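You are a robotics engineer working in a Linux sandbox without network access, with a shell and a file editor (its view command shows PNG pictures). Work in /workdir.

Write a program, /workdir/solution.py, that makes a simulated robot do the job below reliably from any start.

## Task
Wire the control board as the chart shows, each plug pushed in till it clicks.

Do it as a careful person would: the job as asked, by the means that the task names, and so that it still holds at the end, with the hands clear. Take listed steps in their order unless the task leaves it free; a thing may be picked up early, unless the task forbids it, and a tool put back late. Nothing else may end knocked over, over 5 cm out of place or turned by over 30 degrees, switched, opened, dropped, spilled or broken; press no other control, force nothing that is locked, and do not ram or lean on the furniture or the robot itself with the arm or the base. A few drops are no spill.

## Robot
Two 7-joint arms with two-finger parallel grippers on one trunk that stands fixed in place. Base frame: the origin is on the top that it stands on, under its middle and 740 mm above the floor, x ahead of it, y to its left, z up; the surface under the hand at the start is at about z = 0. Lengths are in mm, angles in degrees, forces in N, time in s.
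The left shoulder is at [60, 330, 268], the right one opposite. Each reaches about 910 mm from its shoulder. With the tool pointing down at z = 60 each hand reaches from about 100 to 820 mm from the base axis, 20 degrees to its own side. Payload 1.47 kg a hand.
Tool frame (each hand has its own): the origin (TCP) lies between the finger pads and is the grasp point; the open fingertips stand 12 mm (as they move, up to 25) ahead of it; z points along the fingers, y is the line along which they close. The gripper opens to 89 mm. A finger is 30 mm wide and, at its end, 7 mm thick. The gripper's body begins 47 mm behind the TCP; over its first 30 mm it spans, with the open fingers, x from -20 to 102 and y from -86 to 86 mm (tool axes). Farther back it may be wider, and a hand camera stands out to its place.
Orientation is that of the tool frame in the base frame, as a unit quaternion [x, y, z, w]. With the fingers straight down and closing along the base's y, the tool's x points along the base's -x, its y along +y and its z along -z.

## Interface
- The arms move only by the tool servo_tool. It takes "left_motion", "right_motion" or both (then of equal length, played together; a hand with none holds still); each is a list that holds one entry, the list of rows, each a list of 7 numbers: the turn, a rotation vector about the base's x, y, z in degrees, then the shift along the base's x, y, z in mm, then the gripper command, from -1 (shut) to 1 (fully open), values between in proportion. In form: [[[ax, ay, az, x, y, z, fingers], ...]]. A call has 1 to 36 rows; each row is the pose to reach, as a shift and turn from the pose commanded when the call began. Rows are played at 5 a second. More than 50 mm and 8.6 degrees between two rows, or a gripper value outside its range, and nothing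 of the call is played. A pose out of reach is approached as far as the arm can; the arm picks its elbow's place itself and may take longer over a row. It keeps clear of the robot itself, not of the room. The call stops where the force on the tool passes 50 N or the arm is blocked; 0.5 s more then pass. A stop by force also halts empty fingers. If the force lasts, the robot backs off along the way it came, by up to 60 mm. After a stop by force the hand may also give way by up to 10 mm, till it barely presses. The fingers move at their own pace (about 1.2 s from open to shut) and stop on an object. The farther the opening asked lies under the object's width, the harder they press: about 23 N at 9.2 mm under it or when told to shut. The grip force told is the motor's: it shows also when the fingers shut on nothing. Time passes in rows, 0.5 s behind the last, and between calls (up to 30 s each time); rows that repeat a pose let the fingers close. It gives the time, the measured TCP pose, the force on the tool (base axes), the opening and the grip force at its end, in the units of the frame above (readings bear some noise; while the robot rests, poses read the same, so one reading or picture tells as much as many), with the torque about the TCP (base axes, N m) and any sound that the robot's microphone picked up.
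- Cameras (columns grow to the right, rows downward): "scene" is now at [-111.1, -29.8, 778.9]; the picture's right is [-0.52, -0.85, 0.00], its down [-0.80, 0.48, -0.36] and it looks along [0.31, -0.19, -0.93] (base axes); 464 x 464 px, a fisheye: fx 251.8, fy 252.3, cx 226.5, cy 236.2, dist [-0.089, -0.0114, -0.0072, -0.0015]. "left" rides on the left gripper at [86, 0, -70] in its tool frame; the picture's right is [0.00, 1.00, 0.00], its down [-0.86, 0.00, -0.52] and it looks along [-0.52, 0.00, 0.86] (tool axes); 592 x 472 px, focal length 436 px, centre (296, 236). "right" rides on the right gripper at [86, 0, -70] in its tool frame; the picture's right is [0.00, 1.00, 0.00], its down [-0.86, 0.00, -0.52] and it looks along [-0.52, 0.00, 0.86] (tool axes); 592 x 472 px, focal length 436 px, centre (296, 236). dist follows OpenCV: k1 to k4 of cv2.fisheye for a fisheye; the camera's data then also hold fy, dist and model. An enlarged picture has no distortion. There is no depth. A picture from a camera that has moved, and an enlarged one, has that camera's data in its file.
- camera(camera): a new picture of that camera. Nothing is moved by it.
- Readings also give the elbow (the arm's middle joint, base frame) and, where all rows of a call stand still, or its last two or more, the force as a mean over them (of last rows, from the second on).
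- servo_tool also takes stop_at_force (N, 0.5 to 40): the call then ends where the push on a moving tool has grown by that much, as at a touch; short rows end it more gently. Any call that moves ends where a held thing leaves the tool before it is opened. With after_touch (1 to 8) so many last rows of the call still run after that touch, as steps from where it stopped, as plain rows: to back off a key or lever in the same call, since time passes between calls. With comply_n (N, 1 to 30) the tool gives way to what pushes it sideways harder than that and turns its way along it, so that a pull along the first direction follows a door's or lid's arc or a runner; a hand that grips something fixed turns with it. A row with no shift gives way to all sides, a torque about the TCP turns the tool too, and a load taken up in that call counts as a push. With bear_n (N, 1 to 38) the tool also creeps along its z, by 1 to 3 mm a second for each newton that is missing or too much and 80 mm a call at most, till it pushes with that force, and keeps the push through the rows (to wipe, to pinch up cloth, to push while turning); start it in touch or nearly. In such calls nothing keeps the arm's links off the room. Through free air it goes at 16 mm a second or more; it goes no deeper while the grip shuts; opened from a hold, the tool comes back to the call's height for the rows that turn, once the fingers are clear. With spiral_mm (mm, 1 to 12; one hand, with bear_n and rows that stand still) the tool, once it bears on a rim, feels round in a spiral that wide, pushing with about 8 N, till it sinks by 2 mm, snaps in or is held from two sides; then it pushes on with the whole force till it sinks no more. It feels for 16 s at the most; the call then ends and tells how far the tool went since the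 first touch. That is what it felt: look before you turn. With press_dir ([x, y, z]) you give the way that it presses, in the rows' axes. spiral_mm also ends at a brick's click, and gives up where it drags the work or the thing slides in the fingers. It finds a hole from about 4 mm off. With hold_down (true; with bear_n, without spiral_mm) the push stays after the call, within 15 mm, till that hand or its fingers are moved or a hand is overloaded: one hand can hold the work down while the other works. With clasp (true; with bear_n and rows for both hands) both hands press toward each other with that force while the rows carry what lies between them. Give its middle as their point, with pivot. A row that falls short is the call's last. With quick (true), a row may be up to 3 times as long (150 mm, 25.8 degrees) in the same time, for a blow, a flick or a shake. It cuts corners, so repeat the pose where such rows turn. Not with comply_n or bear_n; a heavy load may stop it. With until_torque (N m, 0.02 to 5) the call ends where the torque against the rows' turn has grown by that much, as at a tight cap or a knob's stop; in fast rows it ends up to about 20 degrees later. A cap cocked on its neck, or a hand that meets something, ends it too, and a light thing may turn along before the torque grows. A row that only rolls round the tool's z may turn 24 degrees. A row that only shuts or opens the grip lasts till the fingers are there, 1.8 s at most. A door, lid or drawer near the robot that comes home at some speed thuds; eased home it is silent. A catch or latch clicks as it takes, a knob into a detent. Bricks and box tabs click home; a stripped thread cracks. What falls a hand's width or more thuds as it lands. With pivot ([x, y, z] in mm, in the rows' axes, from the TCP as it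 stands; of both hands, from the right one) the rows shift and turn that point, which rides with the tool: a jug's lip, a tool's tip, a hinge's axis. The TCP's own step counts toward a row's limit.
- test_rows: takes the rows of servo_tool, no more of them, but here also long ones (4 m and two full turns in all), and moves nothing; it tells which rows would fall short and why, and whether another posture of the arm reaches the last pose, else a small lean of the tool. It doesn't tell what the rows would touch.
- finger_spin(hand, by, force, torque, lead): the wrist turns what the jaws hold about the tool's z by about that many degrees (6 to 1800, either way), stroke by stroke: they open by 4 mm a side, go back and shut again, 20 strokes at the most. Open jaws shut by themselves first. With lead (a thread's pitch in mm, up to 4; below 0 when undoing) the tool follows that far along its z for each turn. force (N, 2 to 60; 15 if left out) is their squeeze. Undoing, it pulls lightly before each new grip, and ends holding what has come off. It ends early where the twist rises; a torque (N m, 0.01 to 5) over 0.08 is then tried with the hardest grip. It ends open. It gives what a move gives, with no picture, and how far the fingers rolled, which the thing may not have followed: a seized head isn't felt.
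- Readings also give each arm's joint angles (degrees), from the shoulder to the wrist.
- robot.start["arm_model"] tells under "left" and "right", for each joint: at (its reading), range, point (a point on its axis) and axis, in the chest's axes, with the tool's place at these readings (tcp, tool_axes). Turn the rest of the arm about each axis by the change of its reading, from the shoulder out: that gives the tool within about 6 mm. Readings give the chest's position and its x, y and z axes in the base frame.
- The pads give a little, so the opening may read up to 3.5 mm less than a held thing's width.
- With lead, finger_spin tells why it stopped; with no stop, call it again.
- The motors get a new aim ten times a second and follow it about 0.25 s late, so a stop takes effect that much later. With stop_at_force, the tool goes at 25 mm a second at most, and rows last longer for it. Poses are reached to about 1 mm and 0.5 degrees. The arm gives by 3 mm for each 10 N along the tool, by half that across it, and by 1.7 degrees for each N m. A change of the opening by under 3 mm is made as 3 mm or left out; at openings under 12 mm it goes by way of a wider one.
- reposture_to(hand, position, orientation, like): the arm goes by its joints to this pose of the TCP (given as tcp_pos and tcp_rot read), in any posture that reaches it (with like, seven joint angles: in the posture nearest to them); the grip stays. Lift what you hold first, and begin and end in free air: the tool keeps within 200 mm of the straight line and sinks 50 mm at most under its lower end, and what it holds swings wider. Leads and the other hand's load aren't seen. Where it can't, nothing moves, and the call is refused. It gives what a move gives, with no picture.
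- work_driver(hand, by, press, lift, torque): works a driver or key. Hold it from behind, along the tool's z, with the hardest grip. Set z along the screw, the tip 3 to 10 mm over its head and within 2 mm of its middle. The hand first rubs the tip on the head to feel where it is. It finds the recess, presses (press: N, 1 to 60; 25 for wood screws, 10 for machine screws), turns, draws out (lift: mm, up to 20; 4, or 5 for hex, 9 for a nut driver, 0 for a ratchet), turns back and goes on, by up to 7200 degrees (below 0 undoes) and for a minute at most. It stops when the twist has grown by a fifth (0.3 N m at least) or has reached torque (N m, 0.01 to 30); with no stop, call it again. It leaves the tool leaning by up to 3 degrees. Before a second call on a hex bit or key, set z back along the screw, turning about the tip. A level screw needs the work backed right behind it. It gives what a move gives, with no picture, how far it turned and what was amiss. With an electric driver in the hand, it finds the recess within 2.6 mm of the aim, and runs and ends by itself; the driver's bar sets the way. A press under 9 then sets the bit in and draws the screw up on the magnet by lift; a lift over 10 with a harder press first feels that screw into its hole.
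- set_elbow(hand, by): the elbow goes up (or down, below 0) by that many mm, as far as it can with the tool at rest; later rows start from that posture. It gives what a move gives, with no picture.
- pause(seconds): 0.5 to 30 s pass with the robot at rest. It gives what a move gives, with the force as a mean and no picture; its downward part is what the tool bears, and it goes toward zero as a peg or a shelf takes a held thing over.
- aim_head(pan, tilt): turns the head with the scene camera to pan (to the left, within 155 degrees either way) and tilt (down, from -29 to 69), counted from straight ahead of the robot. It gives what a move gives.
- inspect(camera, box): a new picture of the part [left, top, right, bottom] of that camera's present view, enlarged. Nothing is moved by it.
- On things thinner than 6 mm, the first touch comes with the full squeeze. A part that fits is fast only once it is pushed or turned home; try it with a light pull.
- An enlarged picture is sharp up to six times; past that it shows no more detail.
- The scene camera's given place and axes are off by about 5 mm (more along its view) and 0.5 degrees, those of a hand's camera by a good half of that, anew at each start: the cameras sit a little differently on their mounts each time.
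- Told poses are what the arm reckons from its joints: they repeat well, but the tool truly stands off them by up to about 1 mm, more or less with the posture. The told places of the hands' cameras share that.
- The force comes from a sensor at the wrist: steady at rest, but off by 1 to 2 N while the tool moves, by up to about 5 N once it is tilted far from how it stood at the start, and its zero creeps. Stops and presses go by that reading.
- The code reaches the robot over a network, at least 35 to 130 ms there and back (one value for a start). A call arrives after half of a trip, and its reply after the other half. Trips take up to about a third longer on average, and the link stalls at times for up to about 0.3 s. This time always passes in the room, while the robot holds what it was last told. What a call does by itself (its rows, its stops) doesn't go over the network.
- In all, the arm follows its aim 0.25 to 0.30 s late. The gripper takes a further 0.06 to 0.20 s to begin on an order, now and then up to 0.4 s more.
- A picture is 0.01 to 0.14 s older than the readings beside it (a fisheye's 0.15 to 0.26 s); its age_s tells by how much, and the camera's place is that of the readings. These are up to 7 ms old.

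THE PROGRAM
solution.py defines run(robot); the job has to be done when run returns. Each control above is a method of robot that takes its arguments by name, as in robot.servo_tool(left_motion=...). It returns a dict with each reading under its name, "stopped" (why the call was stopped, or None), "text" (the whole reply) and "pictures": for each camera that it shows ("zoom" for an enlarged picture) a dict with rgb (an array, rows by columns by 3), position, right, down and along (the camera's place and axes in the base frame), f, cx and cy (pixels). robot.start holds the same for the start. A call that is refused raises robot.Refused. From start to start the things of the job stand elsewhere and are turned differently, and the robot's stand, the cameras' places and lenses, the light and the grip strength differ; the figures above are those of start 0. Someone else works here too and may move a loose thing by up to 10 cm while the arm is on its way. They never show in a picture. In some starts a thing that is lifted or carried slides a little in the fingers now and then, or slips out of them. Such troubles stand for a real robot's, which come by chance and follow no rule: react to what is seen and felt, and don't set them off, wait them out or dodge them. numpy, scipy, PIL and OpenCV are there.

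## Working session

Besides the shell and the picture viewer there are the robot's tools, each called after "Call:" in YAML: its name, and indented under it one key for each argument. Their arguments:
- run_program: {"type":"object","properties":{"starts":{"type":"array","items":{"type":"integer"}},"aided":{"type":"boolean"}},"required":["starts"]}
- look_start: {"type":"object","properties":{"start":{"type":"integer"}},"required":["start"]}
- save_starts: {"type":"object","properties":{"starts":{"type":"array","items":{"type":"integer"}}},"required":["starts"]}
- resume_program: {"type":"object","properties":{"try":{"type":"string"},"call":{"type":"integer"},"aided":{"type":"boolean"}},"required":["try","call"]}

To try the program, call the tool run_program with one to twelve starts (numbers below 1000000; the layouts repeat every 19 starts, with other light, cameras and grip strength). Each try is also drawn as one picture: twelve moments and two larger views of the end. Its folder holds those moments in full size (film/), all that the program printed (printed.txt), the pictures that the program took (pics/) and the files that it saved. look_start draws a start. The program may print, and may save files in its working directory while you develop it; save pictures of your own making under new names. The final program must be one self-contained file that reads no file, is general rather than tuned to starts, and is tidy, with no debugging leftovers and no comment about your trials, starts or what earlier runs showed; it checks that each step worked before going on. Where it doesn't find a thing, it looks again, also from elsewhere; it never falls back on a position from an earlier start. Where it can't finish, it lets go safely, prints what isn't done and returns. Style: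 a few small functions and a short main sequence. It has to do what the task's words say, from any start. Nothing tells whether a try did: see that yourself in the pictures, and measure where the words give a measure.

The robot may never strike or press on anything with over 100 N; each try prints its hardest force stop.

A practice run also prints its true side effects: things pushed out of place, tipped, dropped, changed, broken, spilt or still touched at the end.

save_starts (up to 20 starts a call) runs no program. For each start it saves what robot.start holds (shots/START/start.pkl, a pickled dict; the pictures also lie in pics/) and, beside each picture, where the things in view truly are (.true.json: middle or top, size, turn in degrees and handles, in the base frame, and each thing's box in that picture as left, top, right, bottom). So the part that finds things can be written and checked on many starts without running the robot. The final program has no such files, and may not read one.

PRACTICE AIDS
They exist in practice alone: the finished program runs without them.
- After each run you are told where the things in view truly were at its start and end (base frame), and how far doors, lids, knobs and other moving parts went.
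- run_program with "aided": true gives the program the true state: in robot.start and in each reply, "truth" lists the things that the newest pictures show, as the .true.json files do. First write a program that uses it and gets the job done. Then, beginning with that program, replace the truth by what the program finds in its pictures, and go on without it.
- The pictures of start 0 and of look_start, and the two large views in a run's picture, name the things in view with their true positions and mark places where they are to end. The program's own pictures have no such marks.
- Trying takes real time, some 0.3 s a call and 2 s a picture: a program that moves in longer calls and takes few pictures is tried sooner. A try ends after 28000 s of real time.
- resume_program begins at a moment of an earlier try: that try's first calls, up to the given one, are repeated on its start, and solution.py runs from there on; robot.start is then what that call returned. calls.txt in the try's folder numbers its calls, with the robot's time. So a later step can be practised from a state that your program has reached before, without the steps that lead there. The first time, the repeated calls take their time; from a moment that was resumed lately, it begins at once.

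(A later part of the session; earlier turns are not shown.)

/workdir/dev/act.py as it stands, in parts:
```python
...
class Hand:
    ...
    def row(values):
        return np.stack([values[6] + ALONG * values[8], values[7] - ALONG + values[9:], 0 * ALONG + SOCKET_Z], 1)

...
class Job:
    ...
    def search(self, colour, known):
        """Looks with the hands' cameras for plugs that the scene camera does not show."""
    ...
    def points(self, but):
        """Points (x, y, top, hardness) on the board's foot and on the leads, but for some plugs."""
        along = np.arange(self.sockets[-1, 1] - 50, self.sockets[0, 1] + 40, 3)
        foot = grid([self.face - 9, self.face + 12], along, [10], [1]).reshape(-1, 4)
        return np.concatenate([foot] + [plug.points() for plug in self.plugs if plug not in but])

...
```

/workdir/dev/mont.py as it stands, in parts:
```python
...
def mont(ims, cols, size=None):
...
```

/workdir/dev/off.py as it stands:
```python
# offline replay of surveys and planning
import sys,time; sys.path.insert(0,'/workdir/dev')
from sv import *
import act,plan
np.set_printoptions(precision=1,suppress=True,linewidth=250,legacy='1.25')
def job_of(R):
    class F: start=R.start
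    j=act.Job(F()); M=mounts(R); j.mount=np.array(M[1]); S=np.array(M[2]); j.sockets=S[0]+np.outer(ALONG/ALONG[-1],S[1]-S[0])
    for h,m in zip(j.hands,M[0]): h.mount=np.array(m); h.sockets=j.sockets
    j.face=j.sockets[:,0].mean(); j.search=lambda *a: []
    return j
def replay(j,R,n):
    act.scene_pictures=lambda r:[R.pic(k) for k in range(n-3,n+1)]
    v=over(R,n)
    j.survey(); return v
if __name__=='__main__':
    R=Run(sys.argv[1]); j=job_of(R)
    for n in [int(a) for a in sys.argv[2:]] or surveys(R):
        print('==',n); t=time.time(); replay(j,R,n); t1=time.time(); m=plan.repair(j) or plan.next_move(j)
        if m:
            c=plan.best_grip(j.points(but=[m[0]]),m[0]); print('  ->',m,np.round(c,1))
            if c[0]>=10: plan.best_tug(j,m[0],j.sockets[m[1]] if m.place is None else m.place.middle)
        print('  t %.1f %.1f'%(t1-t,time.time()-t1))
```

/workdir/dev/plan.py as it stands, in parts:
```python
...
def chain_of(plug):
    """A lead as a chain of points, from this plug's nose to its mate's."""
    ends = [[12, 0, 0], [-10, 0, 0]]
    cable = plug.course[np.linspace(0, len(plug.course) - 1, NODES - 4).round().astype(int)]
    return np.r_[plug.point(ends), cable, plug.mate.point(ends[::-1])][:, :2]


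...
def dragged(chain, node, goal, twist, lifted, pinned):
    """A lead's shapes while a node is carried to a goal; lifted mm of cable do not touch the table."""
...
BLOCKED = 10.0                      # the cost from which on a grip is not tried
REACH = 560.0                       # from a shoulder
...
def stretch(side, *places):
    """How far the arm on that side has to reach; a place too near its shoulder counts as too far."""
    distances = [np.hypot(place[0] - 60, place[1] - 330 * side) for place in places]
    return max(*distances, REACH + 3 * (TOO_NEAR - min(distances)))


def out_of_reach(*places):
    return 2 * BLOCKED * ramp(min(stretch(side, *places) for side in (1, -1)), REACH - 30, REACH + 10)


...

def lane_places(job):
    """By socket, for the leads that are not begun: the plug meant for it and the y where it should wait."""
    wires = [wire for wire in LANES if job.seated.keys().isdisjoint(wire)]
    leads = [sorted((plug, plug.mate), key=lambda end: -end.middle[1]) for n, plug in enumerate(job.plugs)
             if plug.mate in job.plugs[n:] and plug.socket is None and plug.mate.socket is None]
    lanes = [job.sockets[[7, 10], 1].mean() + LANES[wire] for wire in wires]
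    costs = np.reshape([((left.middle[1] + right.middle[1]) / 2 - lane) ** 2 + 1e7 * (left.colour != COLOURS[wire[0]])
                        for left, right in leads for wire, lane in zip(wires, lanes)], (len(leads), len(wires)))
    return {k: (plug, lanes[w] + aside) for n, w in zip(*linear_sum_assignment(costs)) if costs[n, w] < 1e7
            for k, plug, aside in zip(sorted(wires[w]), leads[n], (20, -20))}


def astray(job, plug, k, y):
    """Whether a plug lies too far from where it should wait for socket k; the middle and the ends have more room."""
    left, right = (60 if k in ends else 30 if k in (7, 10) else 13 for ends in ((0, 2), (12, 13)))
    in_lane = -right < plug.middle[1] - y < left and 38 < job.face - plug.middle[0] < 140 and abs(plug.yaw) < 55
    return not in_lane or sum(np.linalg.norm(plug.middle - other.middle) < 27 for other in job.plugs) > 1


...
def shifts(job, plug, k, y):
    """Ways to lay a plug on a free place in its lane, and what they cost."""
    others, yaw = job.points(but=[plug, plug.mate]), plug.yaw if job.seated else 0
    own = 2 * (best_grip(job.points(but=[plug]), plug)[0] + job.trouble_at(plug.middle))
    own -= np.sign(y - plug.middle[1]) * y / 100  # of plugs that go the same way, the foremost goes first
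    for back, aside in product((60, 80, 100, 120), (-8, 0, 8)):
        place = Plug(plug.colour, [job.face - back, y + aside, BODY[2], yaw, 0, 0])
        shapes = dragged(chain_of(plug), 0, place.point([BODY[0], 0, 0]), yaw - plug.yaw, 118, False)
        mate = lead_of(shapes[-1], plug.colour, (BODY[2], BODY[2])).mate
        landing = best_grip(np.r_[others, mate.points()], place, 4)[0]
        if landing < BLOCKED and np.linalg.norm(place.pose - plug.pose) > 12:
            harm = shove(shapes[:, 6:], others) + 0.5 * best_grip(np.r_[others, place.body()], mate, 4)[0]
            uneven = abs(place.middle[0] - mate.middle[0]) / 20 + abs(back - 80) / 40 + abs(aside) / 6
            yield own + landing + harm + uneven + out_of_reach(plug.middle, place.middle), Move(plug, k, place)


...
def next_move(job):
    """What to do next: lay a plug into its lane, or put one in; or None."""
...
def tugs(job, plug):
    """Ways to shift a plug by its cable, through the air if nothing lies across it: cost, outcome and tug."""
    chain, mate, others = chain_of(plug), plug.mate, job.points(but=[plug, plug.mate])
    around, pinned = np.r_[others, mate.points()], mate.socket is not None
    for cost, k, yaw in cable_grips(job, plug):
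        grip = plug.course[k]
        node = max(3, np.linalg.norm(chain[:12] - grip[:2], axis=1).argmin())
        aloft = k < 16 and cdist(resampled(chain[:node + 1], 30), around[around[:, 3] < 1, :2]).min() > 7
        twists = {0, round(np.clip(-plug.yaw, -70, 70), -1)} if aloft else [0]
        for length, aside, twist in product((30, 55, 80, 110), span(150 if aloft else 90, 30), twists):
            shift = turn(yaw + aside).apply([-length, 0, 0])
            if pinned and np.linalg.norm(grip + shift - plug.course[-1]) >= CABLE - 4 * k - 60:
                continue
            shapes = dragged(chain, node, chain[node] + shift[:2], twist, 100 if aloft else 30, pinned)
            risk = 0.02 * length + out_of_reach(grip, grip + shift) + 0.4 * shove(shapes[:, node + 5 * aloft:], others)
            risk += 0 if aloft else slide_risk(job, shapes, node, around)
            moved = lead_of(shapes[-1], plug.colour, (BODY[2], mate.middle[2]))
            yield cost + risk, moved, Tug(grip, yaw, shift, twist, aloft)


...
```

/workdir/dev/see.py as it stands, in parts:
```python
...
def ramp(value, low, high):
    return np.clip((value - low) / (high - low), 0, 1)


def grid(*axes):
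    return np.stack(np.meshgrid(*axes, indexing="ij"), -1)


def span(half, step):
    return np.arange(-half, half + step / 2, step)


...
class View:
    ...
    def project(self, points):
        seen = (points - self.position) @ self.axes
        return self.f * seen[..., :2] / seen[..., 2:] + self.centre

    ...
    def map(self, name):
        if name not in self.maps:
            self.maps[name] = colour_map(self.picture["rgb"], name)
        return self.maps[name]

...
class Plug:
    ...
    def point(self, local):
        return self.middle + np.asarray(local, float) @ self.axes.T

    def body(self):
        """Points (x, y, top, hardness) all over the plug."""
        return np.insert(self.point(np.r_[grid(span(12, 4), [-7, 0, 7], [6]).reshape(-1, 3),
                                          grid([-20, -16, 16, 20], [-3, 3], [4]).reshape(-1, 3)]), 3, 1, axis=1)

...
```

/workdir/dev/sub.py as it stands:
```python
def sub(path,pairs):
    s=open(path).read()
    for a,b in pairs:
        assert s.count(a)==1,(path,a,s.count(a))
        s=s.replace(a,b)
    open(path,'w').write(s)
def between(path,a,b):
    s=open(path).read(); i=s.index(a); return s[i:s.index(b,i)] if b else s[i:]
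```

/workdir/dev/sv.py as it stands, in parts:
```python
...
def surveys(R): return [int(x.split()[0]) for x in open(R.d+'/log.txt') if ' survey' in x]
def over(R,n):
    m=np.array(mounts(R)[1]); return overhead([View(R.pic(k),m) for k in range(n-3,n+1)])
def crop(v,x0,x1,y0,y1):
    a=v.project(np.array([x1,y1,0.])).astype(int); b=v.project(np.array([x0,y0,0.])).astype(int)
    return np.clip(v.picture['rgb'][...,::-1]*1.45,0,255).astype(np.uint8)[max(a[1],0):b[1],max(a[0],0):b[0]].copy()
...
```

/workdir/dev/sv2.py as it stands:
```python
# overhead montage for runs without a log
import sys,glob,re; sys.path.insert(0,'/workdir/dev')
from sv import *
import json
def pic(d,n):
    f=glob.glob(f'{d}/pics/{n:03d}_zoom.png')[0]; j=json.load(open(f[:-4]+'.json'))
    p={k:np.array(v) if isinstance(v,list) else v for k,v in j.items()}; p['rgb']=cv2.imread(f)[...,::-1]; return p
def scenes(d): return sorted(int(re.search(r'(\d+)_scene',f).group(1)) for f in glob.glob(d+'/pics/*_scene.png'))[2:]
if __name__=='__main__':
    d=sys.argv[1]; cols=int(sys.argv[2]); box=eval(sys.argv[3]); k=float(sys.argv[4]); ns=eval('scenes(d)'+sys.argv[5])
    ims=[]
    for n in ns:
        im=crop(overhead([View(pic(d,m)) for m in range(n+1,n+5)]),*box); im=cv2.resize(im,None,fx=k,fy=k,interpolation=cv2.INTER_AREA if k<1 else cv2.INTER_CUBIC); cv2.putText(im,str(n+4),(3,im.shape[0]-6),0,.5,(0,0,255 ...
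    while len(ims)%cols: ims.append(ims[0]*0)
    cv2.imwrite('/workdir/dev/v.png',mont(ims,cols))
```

View /workdir/dev/v0.png

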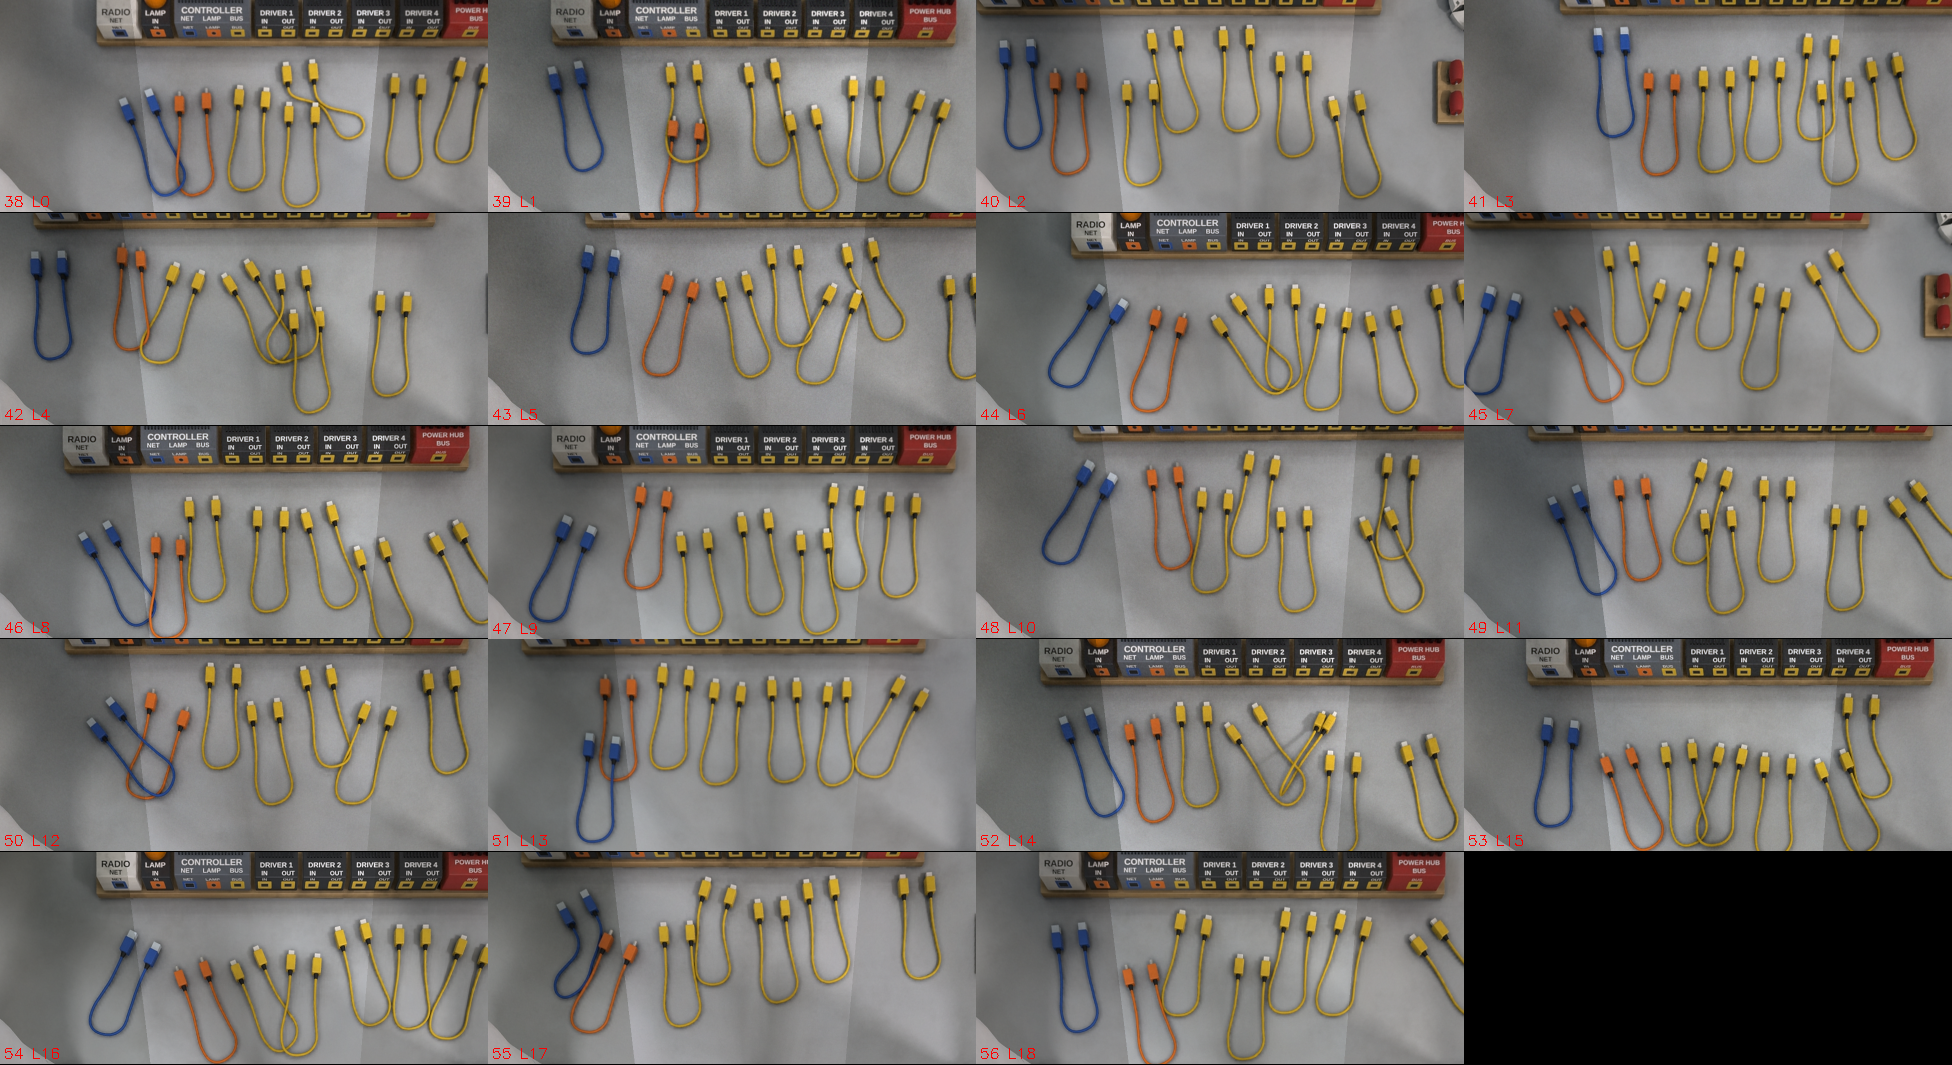

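View /workdir/dev/v.png

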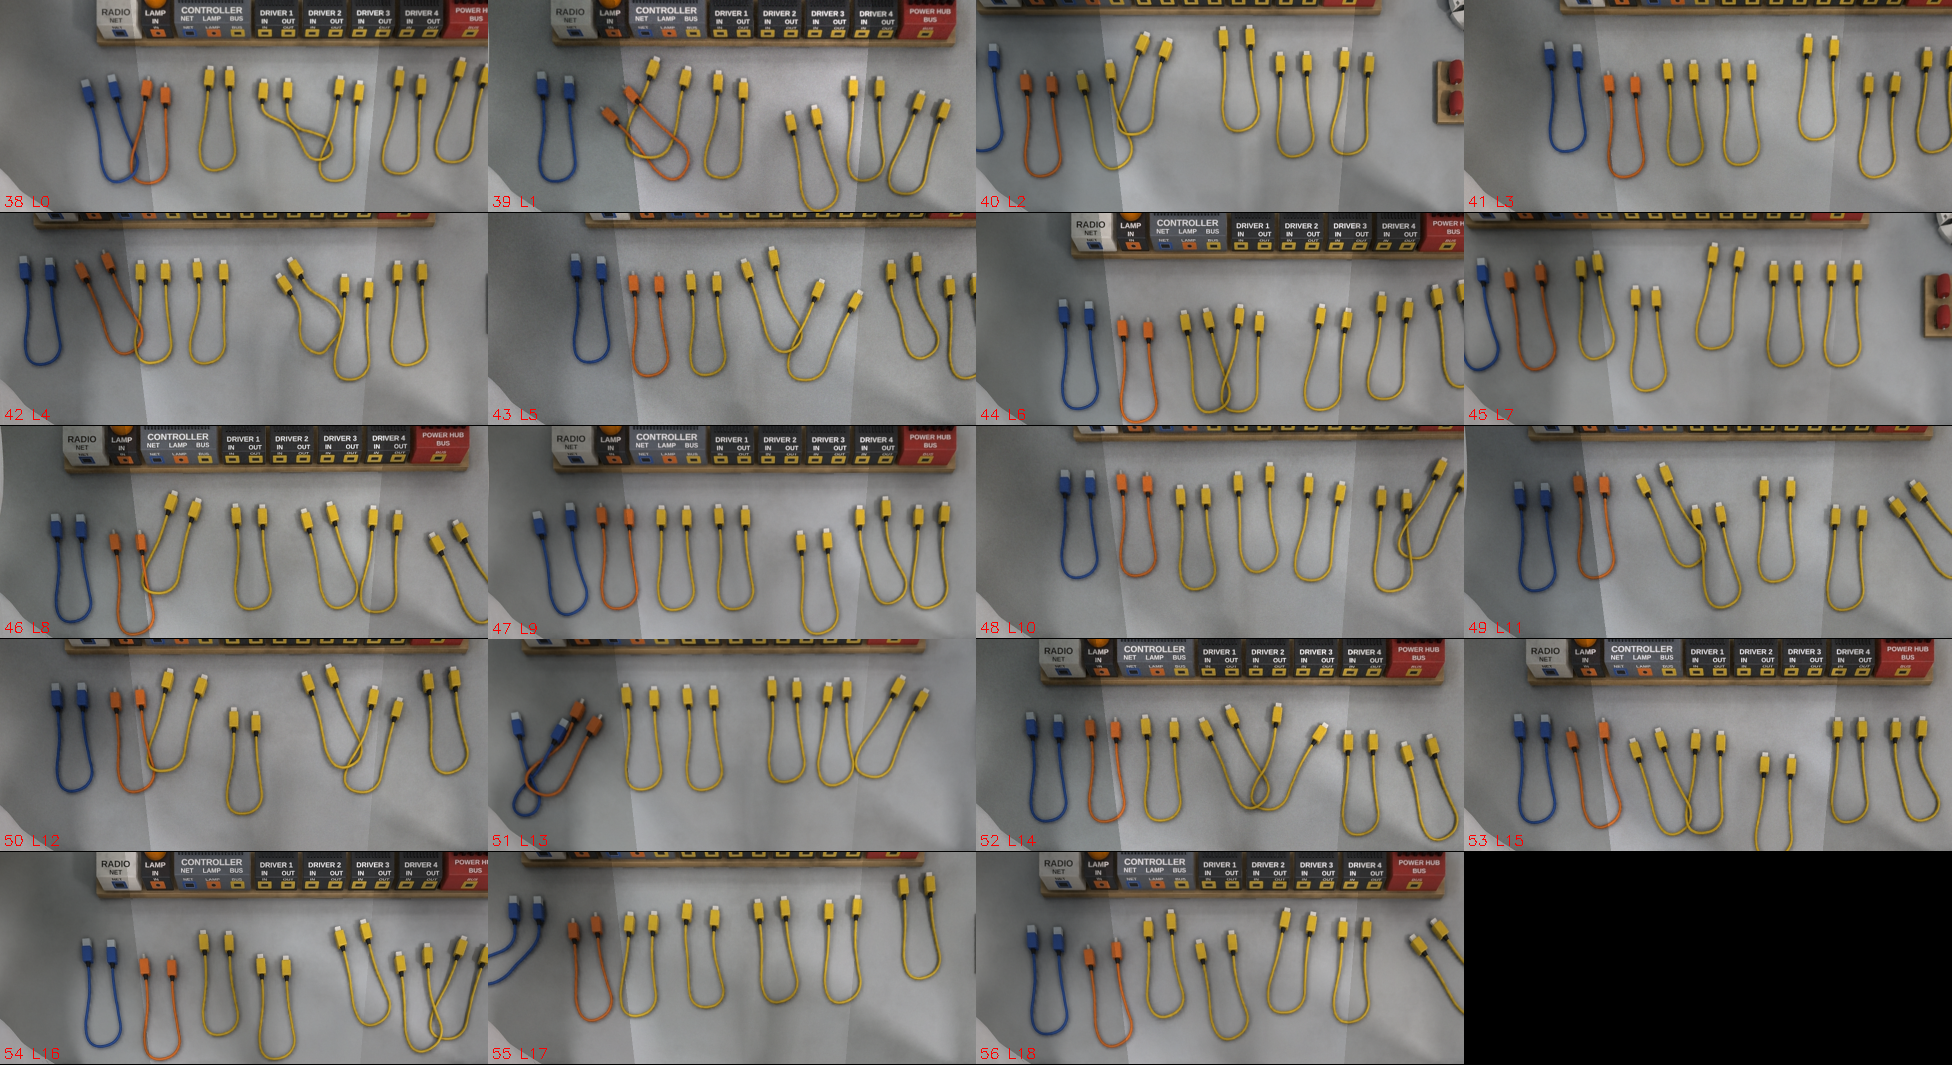

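```bash
cd /workdir && python3 dev/sv2.py runs/022_start68 4 "(60,480,-100,420)" 0.72 "[14:22]"; cp dev/v.png dev/v0.png; python3 dev/sv.py runs/023_start68 4 "(160,480,-100,300)" 0.9 374 $(grep " survey" runs/023_start68/log.txt | awk '$1>540{print $1}' | head -7); grep -v "^ *[0-9]*   \(down\|held\|options\)" runs/023_start68/log.txt | cut -c1-200 | awk '$1>570' | grep -v "survey\|seen" | head -40
```

```text
Looking again: a cable drew tight
Looking again: the fingers met something
 571     push -0.4/8,0,4 2.0/11,0,4 6.1/9,-0,3 CLICK
 581 JOB yellow[318.2, 24.3, 6.0, -8.2, 0.0, 0.0]/0.93 -> 9 None cost 5.0 back 7
 588   close yellow[318.2, 24.3, 6.0, -8.2, 0.0, 0.0]/0.93 0.95 yellow[318.7, 25.2, 5.8, -8.2, -0.5, -0.2]/0.66
 593   shut [312.1  26.2  29.8] [ 0.3 -0.2  0.7] 14.0
 603     push 0.2/9,-1,3 2.6/12,-3,6 6.7/8,-1,4 CLICK
 613 JOB yellow[343.8, 64.5, 6.0, 54.9, -0.0, -0.0]/0.93 -> 6 None cost 5.0 back 7
 620   close yellow[343.8, 64.5, 6.0, 54.9, -0.0, -0.0]/0.93 0.9 yellow[342.7, 64.8, 6.1, 55.4, 0.1, -0.8]/0.73
 624   shut [338.5  59.5  26.6] [0.2 0.  0.4] 14.0
 624   slide 28
 636     push 1.2/7,2,0 2.0/13,3,2 4.0/14,3,2 8.2/14,3,2 CLICK
 646 JOB yellow[419.7, 76.1, 6.0, -20.6, 0.0, -0.0]/1.00 -> 5 None cost 0.0 back 7
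 653   close yellow[419.7, 76.1, 6.0, -20.6, 0.0, -0.0]/1.00 1.0 yellow[417.6, 75.9, 8.7, -21.1, 1.3, -16.4]/0.75
 657   shut [411.2  78.5  28.8] [-0.1 -0.1  0.2] 12.2
Looking again: the fingers did not shut on it
 657 SETBACK the fingers did not shut on it
 666 JOB yellow[419.9, 78.3, 6.0, -18.5, 0.0, -0.0]/1.00 -> 5 None cost 5.5 back 7
 673   close yellow[419.9, 78.3, 6.0, -18.5, 0.0, -0.0]/1.00 1.0 yellow[417.4, 77.7, 9.0, -19.6, 0.9, -15.5]/0.73
 677   shut [411.5  79.7  29. ] [0.1 0.1 1. ] 12.2
Looking again: the fingers did not shut on it
 677 SETBACK the fingers did not shut on it
Not wired: RADIO NET to CONTROLLER NET
Not wired: LAMP IN to CONTROLLER LAMP
Not wired: CONTROLLER BUS to DRIVER 1 IN
 686 unwired [(0, 2), (1, 3), (4, 5)]
real 718 cpu 103
```

View /workdir/dev/v0.png

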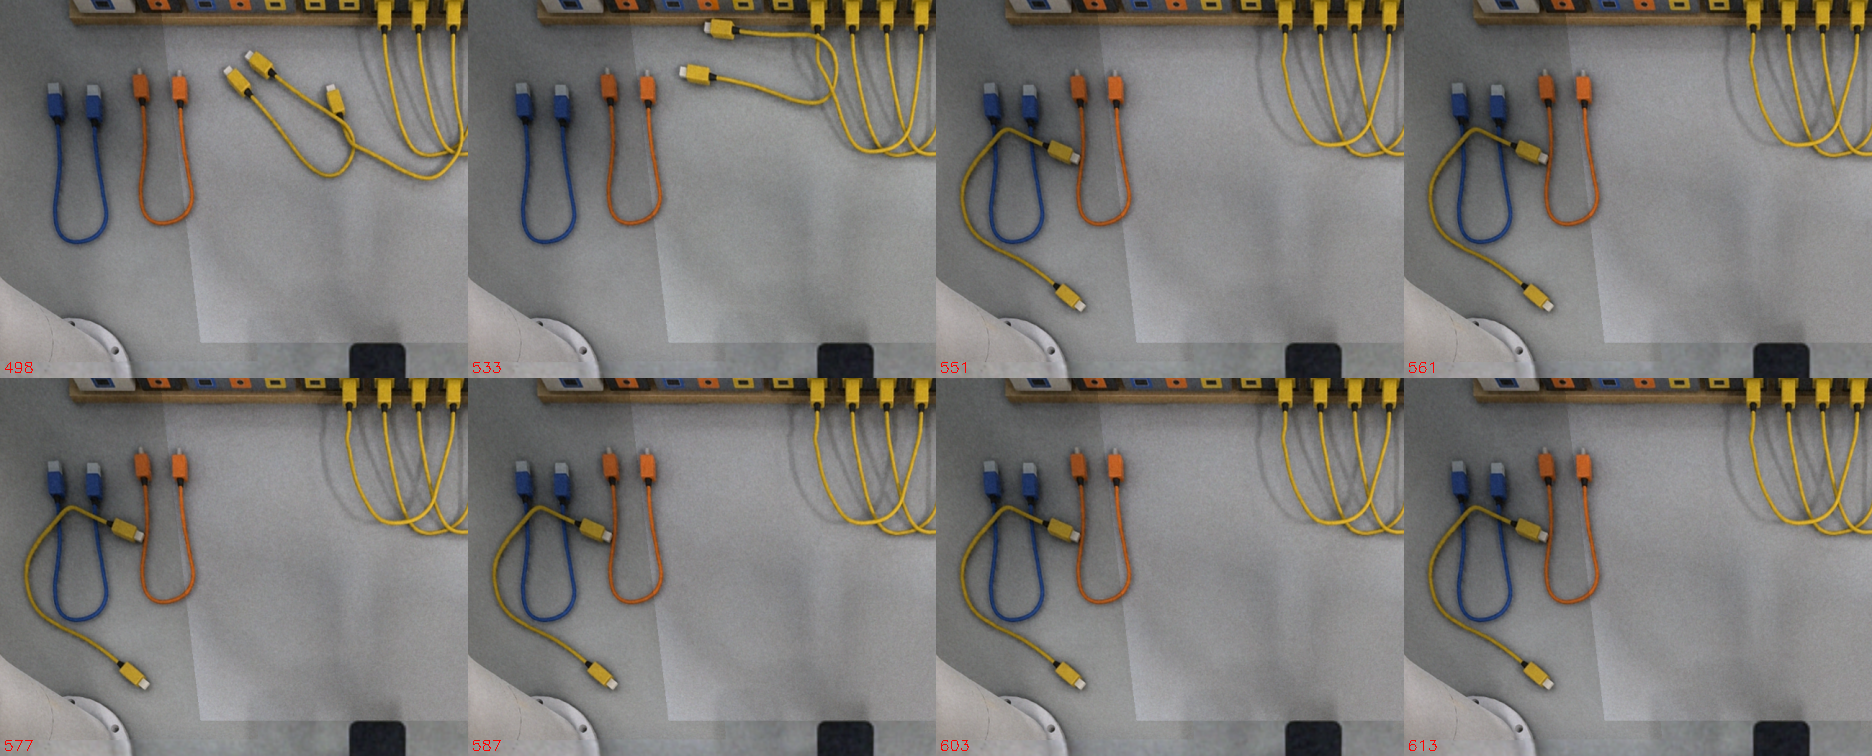

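View /workdir/dev/v.png

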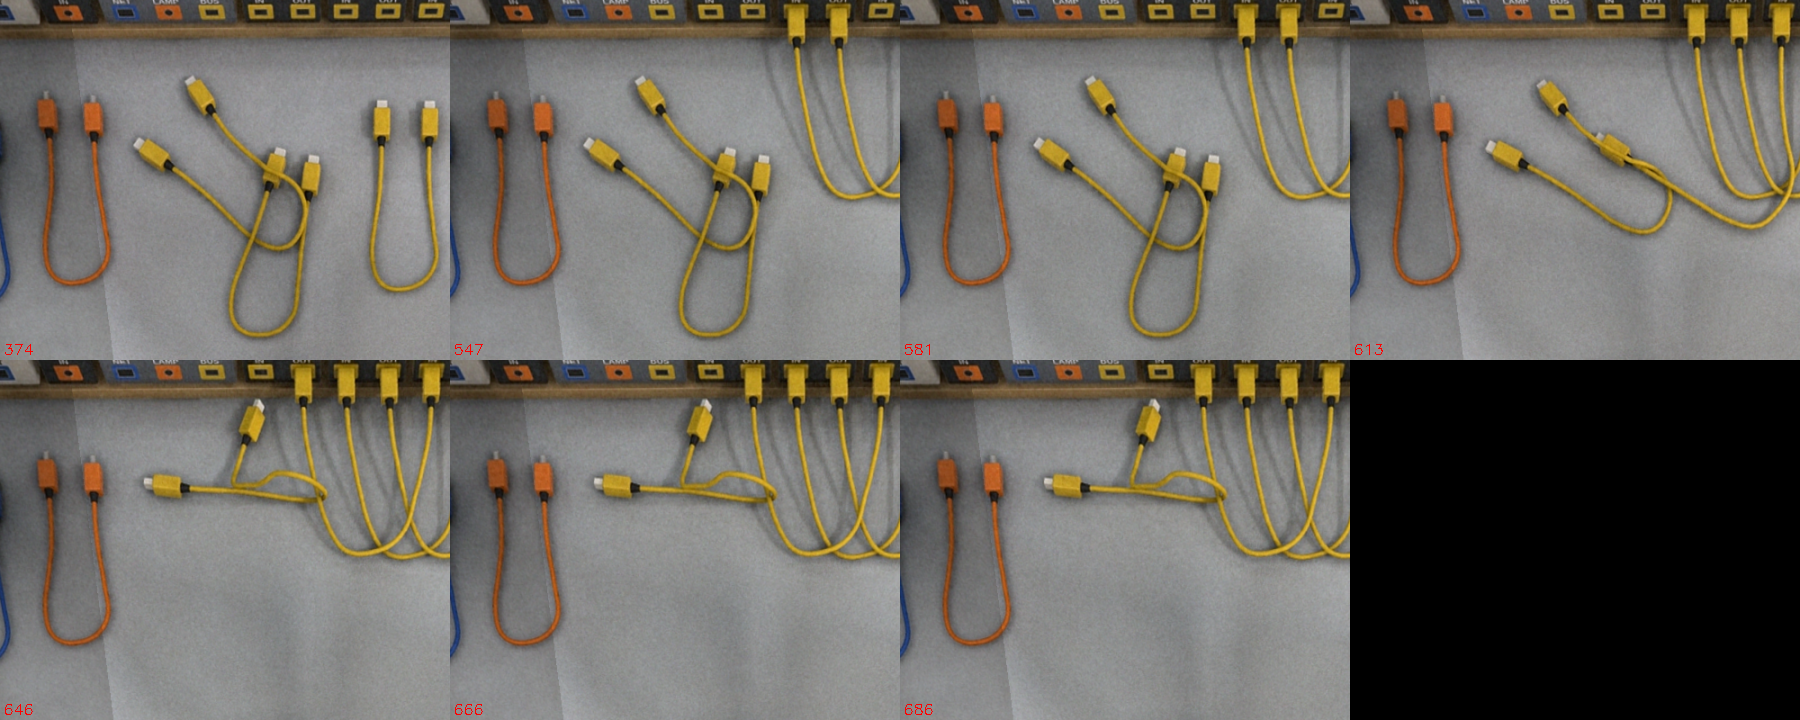

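```bash
cd /workdir && cp dev/plan.py dev/plan_027.py && cp dev/act.py dev/act_027.py && cat > /tmp/e.py <<'E'
import sys; sys.path.insert(0,'/workdir/dev')
from sub import *
sub('dev/plan.py',[
('''def lane_places(job):''','''def covering(course, plugs):
    """What it costs that a cable lies across some of these plugs, or across their cables just behind them."""
    costs = [0.0]
    for plug in plugs:
        neck = np.r_[plug.point(grid(span(18, 4), [0], [0]).reshape(-1, 3)), plug.course[:10]]
        near = ramp(cdist(neck[:, :2], course[:, :2]).min(1), 10, 5)
        costs.append(np.max(near * ramp(np.arange(len(neck)), 20, 12)))
    return 1.2 * BLOCKED * max(costs)


def crosses(job, plug):
    """Whether a plug's lead lies over or under another."""
    others = job.points(but=[plug, plug.mate])
    return cdist(np.r_[plug.course, plug.body()[:, :3], plug.mate.body()[:, :3]][:, :2], others[:, :2]).min() < 3


def lane_places(job):'''),
('''    in_lane = -right < plug.middle[1] - y < left and 38 < job.face - plug.middle[0] < 140 and abs(plug.yaw) < 55
''','''    back = 100 if crosses(job, plug) else 140
    in_lane = -right < plug.middle[1] - y < left and 38 < job.face - plug.middle[0] < back and abs(plug.yaw) < 55
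'''),
('''    for back, aside in product((60, 80, 100, 120), (-8, 0, 8)):
''','''    loose = [other for other in job.plugs if other.socket is None and other not in (plug, plug.mate)]
    for back, aside in product((60, 80, 100, 120), (-8, 0, 8)):
'''),
('''            uneven = abs(place.middle[0]''','''            harm += covering(mate.course, loose) + crosses(job, plug) * max(back - 80, 0) / 5
            uneven = abs(place.middle[0]'''),
])
E
python3 /tmp/e.py && OMP_NUM_THREADS=1 python3 dev/off.py runs/023_start68 47 143 167 191 | cut -c1-260
```

```text
== 47
survey
  seen (328,288,24)-(347,250,23)/3 (366,190,7)-(369,148,7)/3 (394,61,-17)-(381,21,-18)/4 (338,-251,37)-(364,-284,37)/3 (366,-38,0)-(366,-80,-1)/4 (320,-194,-3)-(322,-151,-3)/4 (318,12,4)-(314,54,5)/4 [] 14
  options {4: 28.4, 6: 22.8, 9: 18.9, 5: 19.7, 0: -2.7}
  -> Move(plug=blue[328.6, 288.6, 6.0, 24.3, 0.0, 0.0]/1.00, socket=0, place=blue[351.6, 346.5, 6.0, 0.0, 0.0, 0.0]/1.00) [0. 7.]
  t 3.6 0.4
== 143
survey
  seen (350,306,3)-(352,347,5)/3 (370,215,2)-(373,256,3)/4 (394,61,-17)-(381,21,-18)/3 (338,-251,37)-(364,-284,37)/4 (366,-38,0)-(365,-80,-1)/3 (320,-193,-3)-(322,-151,-3)/4 (318,12,4)-(314,54,6)/3 [] 14
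  options {4: 6.0, 6: 22.8, 9: 19.0, 5: 10.3}
  -> Move(plug=yellow[394.6, 61.9, 6.0, -17.8, 0.0, 0.0]/1.00, socket=4, place=yellow[391.6, 162.5, 6.0, 0.0, 0.0, 0.0]/1.00) [0. 7.]
  t 3.5 0.2
== 167
survey
  seen (352,347,5)-(350,305,2)/4 (370,215,2)-(373,256,4)/4 (381,22,-27)-(392,163,18)/2 (363,-284,37)-(338,-251,37)/4 (366,-38,0)-(366,-80,-1)/4 (320,-193,-3)-(322,-151,-3)/3 (318,12,4)-(316,70,11)/3 [] 14
  options {6: 13.8, 9: 15.6, 5: 6.5}
  -> Move(plug=yellow[381.8, 22.4, 6.0, -28.0, 0.0, 0.0]/1.00, socket=5, place=yellow[391.6, 122.5, 6.0, 0.0, 0.0, 0.0]/1.00) [0. 7.]
  t 3.4 0.2
== 191
survey
  seen (350,305,1)-(352,347,5)/4 (373,256,4)-(370,215,2)/4 (364,-284,37)-(338,-251,37)/4 (366,-38,0)-(366,-80,-1)/4 (320,-193,-2)-(322,-151,-3)/4 (319,13,-4)-(315,91,8)/3 (383,157,13)-(397,124,12)/3 [] 14
  options {6: 13.7, 9: 7.9}
  -> Move(plug=yellow[319.4, 13.9, 6.0, -4.1, 0.0, 0.0]/0.99, socket=9, place=yellow[371.6, 30.5, 6.0, 0.0, 0.0, 0.0]/1.00) [0. 7.]
  t 3.5 0.2
```

```bash
cd /workdir && cat > dev/t8.py <<'E'
# draws the planned move and the predicted shape on the survey before and after
import sys; sys.path.insert(0,'/workdir/dev')
from off import *
R=Run(sys.argv[1]); box=eval(sys.argv[2]); k=float(sys.argv[3]); j=job_of(R); S=surveys(R); ims=[]
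for n in map(int,sys.argv[4:]):
    v=replay(j,R,n); m=plan.next_move(j)
    p=m.plug; sh=plan.dragged(plan.chain_of(p),0,m.place.point([12,0,0]),m.place.yaw-p.yaw,118,False)
    for w in (v,over(R,S[S.index(n)+1])):
        rgb=w.picture['rgb']=np.ascontiguousarray(w.picture['rgb'])
        for q in w.project(np.insert(sh[-1],2,2,axis=1)): cv2.circle(rgb,tuple(q.round().astype(int).tolist()),1,(255,0,0),-1)
        ims.append(cv2.resize(crop(w,*box),None,fx=k,fy=k))
cv2.imwrite('/workdir/dev/v.png',mont(ims,4))
E
OMP_NUM_THREADS=1 python3 dev/t8.py runs/023_start68 "(160,440,-60,220)" 1.3 143 167 >/dev/null
```

```text
(no output)
```

View /workdir/dev/v.png

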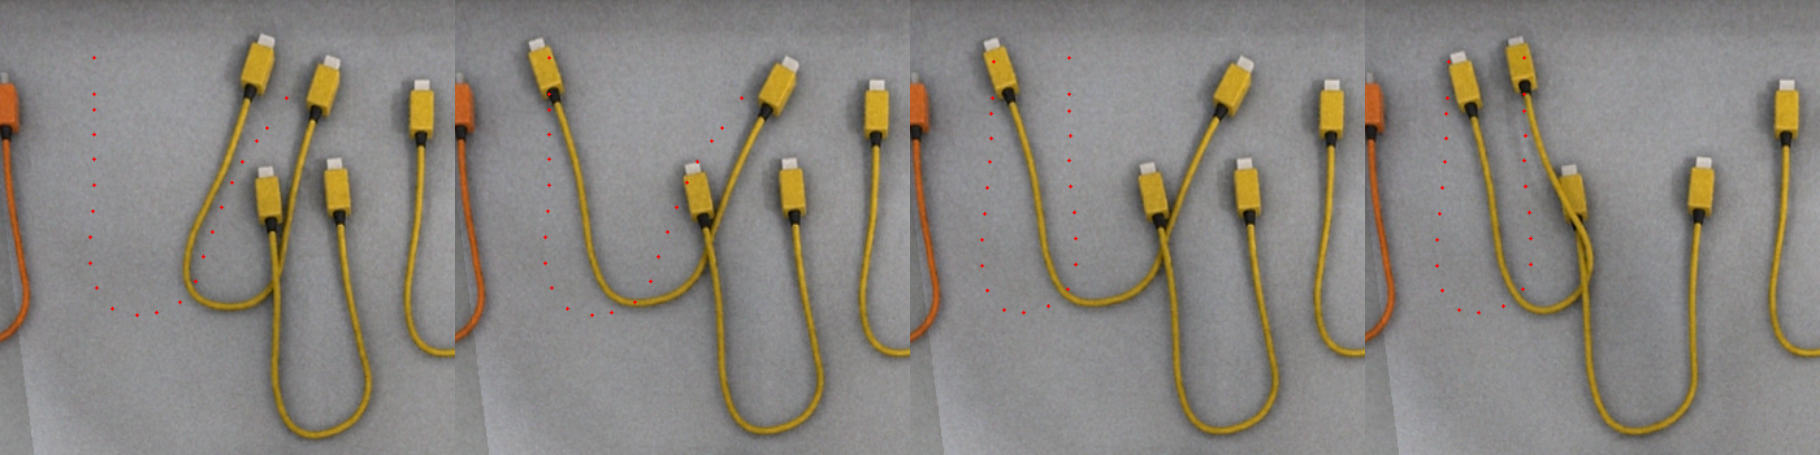

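```bash
cd /workdir && nproc && cat > dev/t9.py <<'E'
# caches the surveys of logged runs
import sys,glob,pickle,os; sys.path.insert(0,'/workdir/dev')
from off import *
plan.note=act.note=lambda *a:0
from multiprocessing import Pool
def one(d):
    f='/tmp/sv_'+os.path.basename(d)+'.pkl'
    if os.path.exists(f): return
    R=Run(d)
    if len(R.rec)<50: return
    j=job_of(R); out={}
    for n in surveys(R):
        replay(j,R,n); out[n]=(j.plugs,j.seated)
    pickle.dump((j.sockets,out),open(f,'wb'))
if __name__=='__main__':
    Pool(int(sys.argv[2])).map(one,sorted(glob.glob(sys.argv[1])),1)
E
(time OMP_NUM_THREADS=1 timeout 570 python3 dev/t9.py "runs/02[013]_start*" $(nproc)) 2>&1 | tail -4; ls /tmp/sv_*.pkl | wc -l
```

```text
2

real	9m30.010s
user	0m0.263s
sys	0m0.051s
10
```

```bash
cd /workdir && pkill -f dev/t9.py; sleep 1; OMP_NUM_THREADS=1 python3 dev/t9.py "runs/02[013]_start*" 2; ls /tmp/sv_*.pkl | wc -l
```

```text
20
```

```bash
cd /workdir && cat > dev/t10.py <<'E'
import sys,glob,pickle,re; sys.path.insert(0,'/workdir/dev')
from plan import *
for f in sorted(glob.glob('/tmp/sv_*.pkl')):
    name=f[8:-4]; S,out=pickle.load(open(f,'rb')); L=open(f'runs/{name}/log.txt').readlines(); row=[]
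    for l in L:
        if 'JOB' in l:
            n=int(l.split()[0]); xy=np.array(eval(re.search(r'\[.*?\]',l).group(0))[:2]); plugs,seated=out[n]
            p=min(plugs,key=lambda p:np.linalg.norm(p.middle[:2]-xy))
            c=max(covering(q.course,[p]) for q in plugs if q not in(p,p.mate) and q.mate)
            k=re.search(r'-> (\S+) (N?)',l)
            if c>4: row.append(f"{n}:{k.group(1)}{'!' if k.group(2) else ''}={c:.0f}")
        if 'SETBACK' in l: row.append('SB')
    print(name,int(name.split('start')[1])%19,*row)
E
python3 dev/t10.py
```

```text
020_start38 0 239:3=12 SB 256:10=12 SB 273:3=6 291:10=12 333:7=12 407:7=12
020_start39 1 601:3!=12 SB 620:3!=12Traceback (most recent call last):
  File "/workdir/dev/t10.py", line 7, in <module>
    n=int(l.split()[0]); xy=np.array(eval(re.search(r'\[.*?\]',l).group(0))[:2]); plugs,seated=out[n]
                                                                                               ~~~^^^
KeyError: 80
```

```bash
cd /workdir && sed -i 's/plugs,seated=out\[n\]/plugs,seated=out[max(k for k in out if k<=n)]/' dev/t10.py && python3 dev/t10.py
```

```text
020_start38 0 239:3=12 SB 256:10=12 SB 273:3=6 291:10=12 333:7=12 407:7=12
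020_start39 1 601:3!=12 SB 620:3!=12
020_start40 2 264:5=7
020_start41 3 311:8=12
020_start42 4 287:11=12 336:8=6
020_start44 6 572:5!=12 590:5=12
020_start45 7 SB 350:3=9
020_start46 8 653:3!=12 671:3!=12
020_start47 9
021_start43 5
021_start48 10 359:11=12 505:11!=12
021_start49 11 215:6=12 SB 236:6=12 486:6!=12
021_start50 12 239:3=6
021_start51 13 47:2=8 239:2=12 265:2=5 727:2=12 752:2=12 846:0!=12
021_start52 14 287:7=12 SB
021_start53 15
021_start54 16
021_start55 17 239:3=12 265:5=12
021_start56 18 215:3=12
023_start68 11 215:6=12 SB 289:6=12 357:6=12 SB 581:9!=12 613:6!=12 SB SB
```

```bash
cd /workdir && cp dev/plan_027.py dev/plan.py && cat > /tmp/e.py <<'E'
import sys; sys.path.insert(0,'/workdir/dev')
from sub import *
sub('dev/plan.py',[
('''def lane_places(job):''','''def hooking(shapes, points):
    """What it costs that a moving cable passes over the plugs among the points: it may hook round them."""
    return 1.2 * BLOCKED * ramp(cdist(shapes.reshape(-1, 2), points[points[:, 3] == 1, :2]).min(), 12, 4)


def depth_for(job, plug):
    """How far from the board a plug may wait; leads that cross should do so far behind their plugs."""
    lead = np.r_[plug.points(), plug.mate.points()]
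    return 100 if cdist(lead[:, :2], job.points(but=[plug, plug.mate])[:, :2]).min() < 3 else 140


def lane_places(job):'''),
('''    in_lane = -right < plug.middle[1] - y < left and 38 < job.face - plug.middle[0] < 140 and abs(plug.yaw) < 55
    return not in_lane or sum(np.linalg.norm(plug.middle - other.middle) < 27 for other in job.plugs) > 1
''','''    in_lane = -right < plug.middle[1] - y < left and 38 < job.face - plug.middle[0] < depth_for(job, plug)
    crowded = sum(np.linalg.norm(plug.middle - other.middle) < 27 for other in job.plugs) > 1
    return not in_lane or abs(plug.yaw) > 55 or crowded
'''),
('''            uneven = abs(place.middle[0]''','''            harm += hooking(shapes[3:, 3:12], others) + max(back + 20 - depth_for(job, plug), 0) / 5
            uneven = abs(place.middle[0]'''),
('''    return 2 * BLOCKED * ramp(min(stretch(side, *places) for side in (1, -1)), REACH - 30, REACH + 10)''',
 '''    return max(min(stretch(side, *places) for side in (1, -1)) - REACH + 30, 0) / 2'''),
('''np.clip(-plug.yaw, -70, 70)''','''np.clip(-plug.yaw, -50, 50)'''),
])
E
python3 /tmp/e.py && cat > dev/t11.py <<'E'
# what the present planner would choose at the cached surveys, against what was chosen
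import sys,glob,pickle,re; sys.path.insert(0,'/workdir/dev')
from off import *
for f in sorted(glob.glob('/tmp/sv_'+sys.argv[1]+'.pkl')):
    name=f[8:-4]; S,out=pickle.load(open(f,'rb')); R=Run('runs/'+name); j=job_of(R); print(name,'L',int(name.split('start')[1])%19)
    for l in open(f'runs/{name}/log.txt'):
        if 'JOB' in l:
            n=int(l.split()[0]); j.plugs,j.seated=out[max(k for k in out if k<=n)]; k=re.search(r'-> (\S+) (N?)',l)
            said=[]; plan.note=lambda *a: said.append(a[1]); m=plan.next_move(j)
            if m and (str(m.socket)!=k.group(1) or (m.place is None)!=bool(k.group(2))): print('  ',n,'was',k.group(1)+k.group(2),'now',m.socket,m.place and int(j.face-m.place.middle[0]+.5),said[0])
            if k.group(2): break
            if k.group(1)!='None': j.shifted[int(k.group(1))]+=1
E
OMP_NUM_THREADS=1 python3 dev/t11.py "02*" | cut -c1-200
```

```text
020_start38 L 0
   71 was 0 now 10 80 {0: 6.9, 10: 6.3}
   119 was 4 now 1 80 {3: 6.6, 1: 1.6, 4: 12.7, 10: 6.3}
   191 was 6 now 10 80 {6: 17.8, 3: 11.5, 10: 6.3}
   215 was 9 now 3 80 {7: 29.2, 10: 14.4, 3: 11.5, 9: 15.5}
   256 was 10 now 3 80 {3: 11.3, 7: 22.9, 10: 13.8}
   309 was 9 now 7 80 {7: 10.9}
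   333 was 7 now 10 80 {7: 9.9, 10: 4.9}
020_start39 L 1
   119 was 5 now 6 60 {3: 20.4, 1: 13.9, 7: 15.9, 6: 5.6, 5: 15.2, 10: 8.0}
   263 was 10N now 1 80 {1: 13.0}
020_start40 L 2
   80 was 2 now 1 120 {9: 3.3, 4: 18.6, 13: 0.2, 12: -1.0, 1: -2.5}
   184 was 4 now 9 60 {9: 3.3, 4: 3.9}
   216 was 6 now 9 60 {9: 3.1, 5: 12.4, 4: 9.0}
   264 was 5 now 4 80 {5: 12.3, 4: 10.4}
   289 was 10N now 4 80 {4: 5.9}
020_start41 L 3
   311 was 8 now 11 80 {8: 9.3, 11: 9.3}
020_start42 L 4
   312 was 10 now 8 80 {10: 21.4, 11: 26.5, 8: 17.0}
   360 was 10N now 11 80 {11: 4.3}
020_start44 L 6
   264 was 5 now 10 None {}
   288 was 6 now 9 80 {6: 18.4, 9: 11.9}
   313 was 10N now 5 80 {5: 3.6, 9: 4.1, 4: 3.6}
020_start45 L 7
   191 was 4 now 6 100 {1: 38.3, 4: 16.9, 6: 13.9}
   333 was 3 now 10 None {}
020_start46 L 8
   119 was 4 now 8 80 {1: 24.5, 2: 8.1, 4: 14.5, 0: 6.4, 8: 6.0}
   287 was 10N now 1 80 {3: 13.3, 1: 8.6}
020_start47 L 9
021_start43 L 5
   263 was 9 now 10 80 {9: 6.1, 7: 6.0, 10: 5.5}
   287 was 10N now 7 80 {10: 6.5, 7: 4.7}
021_start48 L 10
   95 was 10 now 1 80 {5: 33.7, 8: 21.9, 11: 19.5, 6: 5.1, 9: 2.6, 13: 5.8, 4: 10.2, 7: 10.0, 10: 1.3, 1: -1.9}
   119 was 7 now 1 80 {5: 34.1, 8: 22.1, 11: 16.9, 9: 3.1, 6: 6.1, 13: 5.7, 4: 10.4, 1: -1.9, 7: 1.7}
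   143 was 9 now 1 80 {5: 34.4, 8: 22.2, 11: 16.4, 6: 5.1, 9: 2.6, 13: 5.8, 4: 10.5, 1: -1.9}
   335 was 12 now 8 80 {11: 21.8, 12: 16.0, 8: 7.8}
   359 was 11 now 8 80 {11: 17.0, 8: 7.8}
   408 was 10N now 8 80 {11: 16.3, 8: 6.8}
021_start49 L 11
   167 was 5 now 6 80 {5: 18.7, 6: 14.6, 9: 15.7}
   215 was 6 now 9 80 {6: 16.4, 9: 7.3}
   236 was 6 now 9 80 {6: 16.0, 9: 7.1}
   254 was 7N now 9 80 {6: 15.2, 9: 7.8}
021_start50 L 12
   47 was 4 now 11 80 {8: 3.8, 0: 5.7, 2: 13.6, 4: 13.3, 11: 2.6, 9: 11.8, 6: 5.7}
   71 was 8 now 11 80 {5: 5.6, 8: 3.8, 0: 5.7, 2: 13.2, 11: 2.6, 9: 8.7, 6: 4.7}
021_start51 L 13
   71 was 1 now 0 100 {1: 9.8, 6: 4.6, 4: 5.7, 0: -1.5}
   95 was 3 now 4 120 {3: 1.0, 0: 4.7, 6: 4.6, 4: 0.7}
   332 was 10N now 0 80 {3: 13.1, 0: 7.6}
021_start52 L 14
   263 was 9 now 7 60 {9: 75.5, 10: 68.5, 7: 19.3}
021_start53 L 15
   143 was 4 now 13 80 {11: 17.5, 6: 20.5, 8: 8.4, 13: 6.1, 4: 8.2}
   239 was 13 now 9 80 {11: 17.3, 8: 8.5, 4: 6.9, 13: 5.9, 9: 2.7}
   335 was 7N now 9 80 {4: 6.8, 9: 2.6}
021_start54 L 16
   239 was 12 now 10 None {}
   287 was 11 now 13 60 {11: 22.5, 13: 5.8, 8: 11.6}
   312 was 10N now 8 80 {8: 1.4}
021_start55 L 17
   95 was 6 now 0 80 {4: 18.6, 1: 19.3, 6: 14.1, 0: 6.1}
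   143 was 4 now 0 80 {4: 17.8, 1: 18.6, 0: 6.1}
   265 was 5 now 4 80 {5: 8.7, 4: 4.1}
   375 was 6 now 3 80 {4: 25.6, 3: 9.1, 6: 21.6, 1: 15.7}
   399 was 4 now 3 80 {4: 27.5, 3: 9.1, 1: 16.2}
021_start56 L 18
   119 was 4 now 1 80 {4: 14.6, 1: 5.7, 6: 6.2}
   215 was 3 now 1 80 {3: 14.1, 1: 6.1, 9: 10.9}
   241 was 4 now 1 80 {4: 15.7, 1: 7.4, 9: 10.9}
023_start68 L 11
   167 was 5 now 6 80 {5: 18.5, 6: 13.8, 9: 15.6}
   215 was 6 now 9 80 {6: 11.9, 9: 7.8}
   289 was 6 now 9 80 {6: 16.7, 9: 9.3}
   315 was 5 now 9 80 {5: 69.6, 6: 15.2, 9: 13.0}
   333 was 5 now 6 60 {5: 20.7, 9: 17.9, 4: 12.1, 6: 7.8}
   357 was 6 now 4 80 {9: 17.2, 6: 17.4, 4: 7.9}
   374 was 7N now 4 80 {9: 16.3, 4: 8.0}
```

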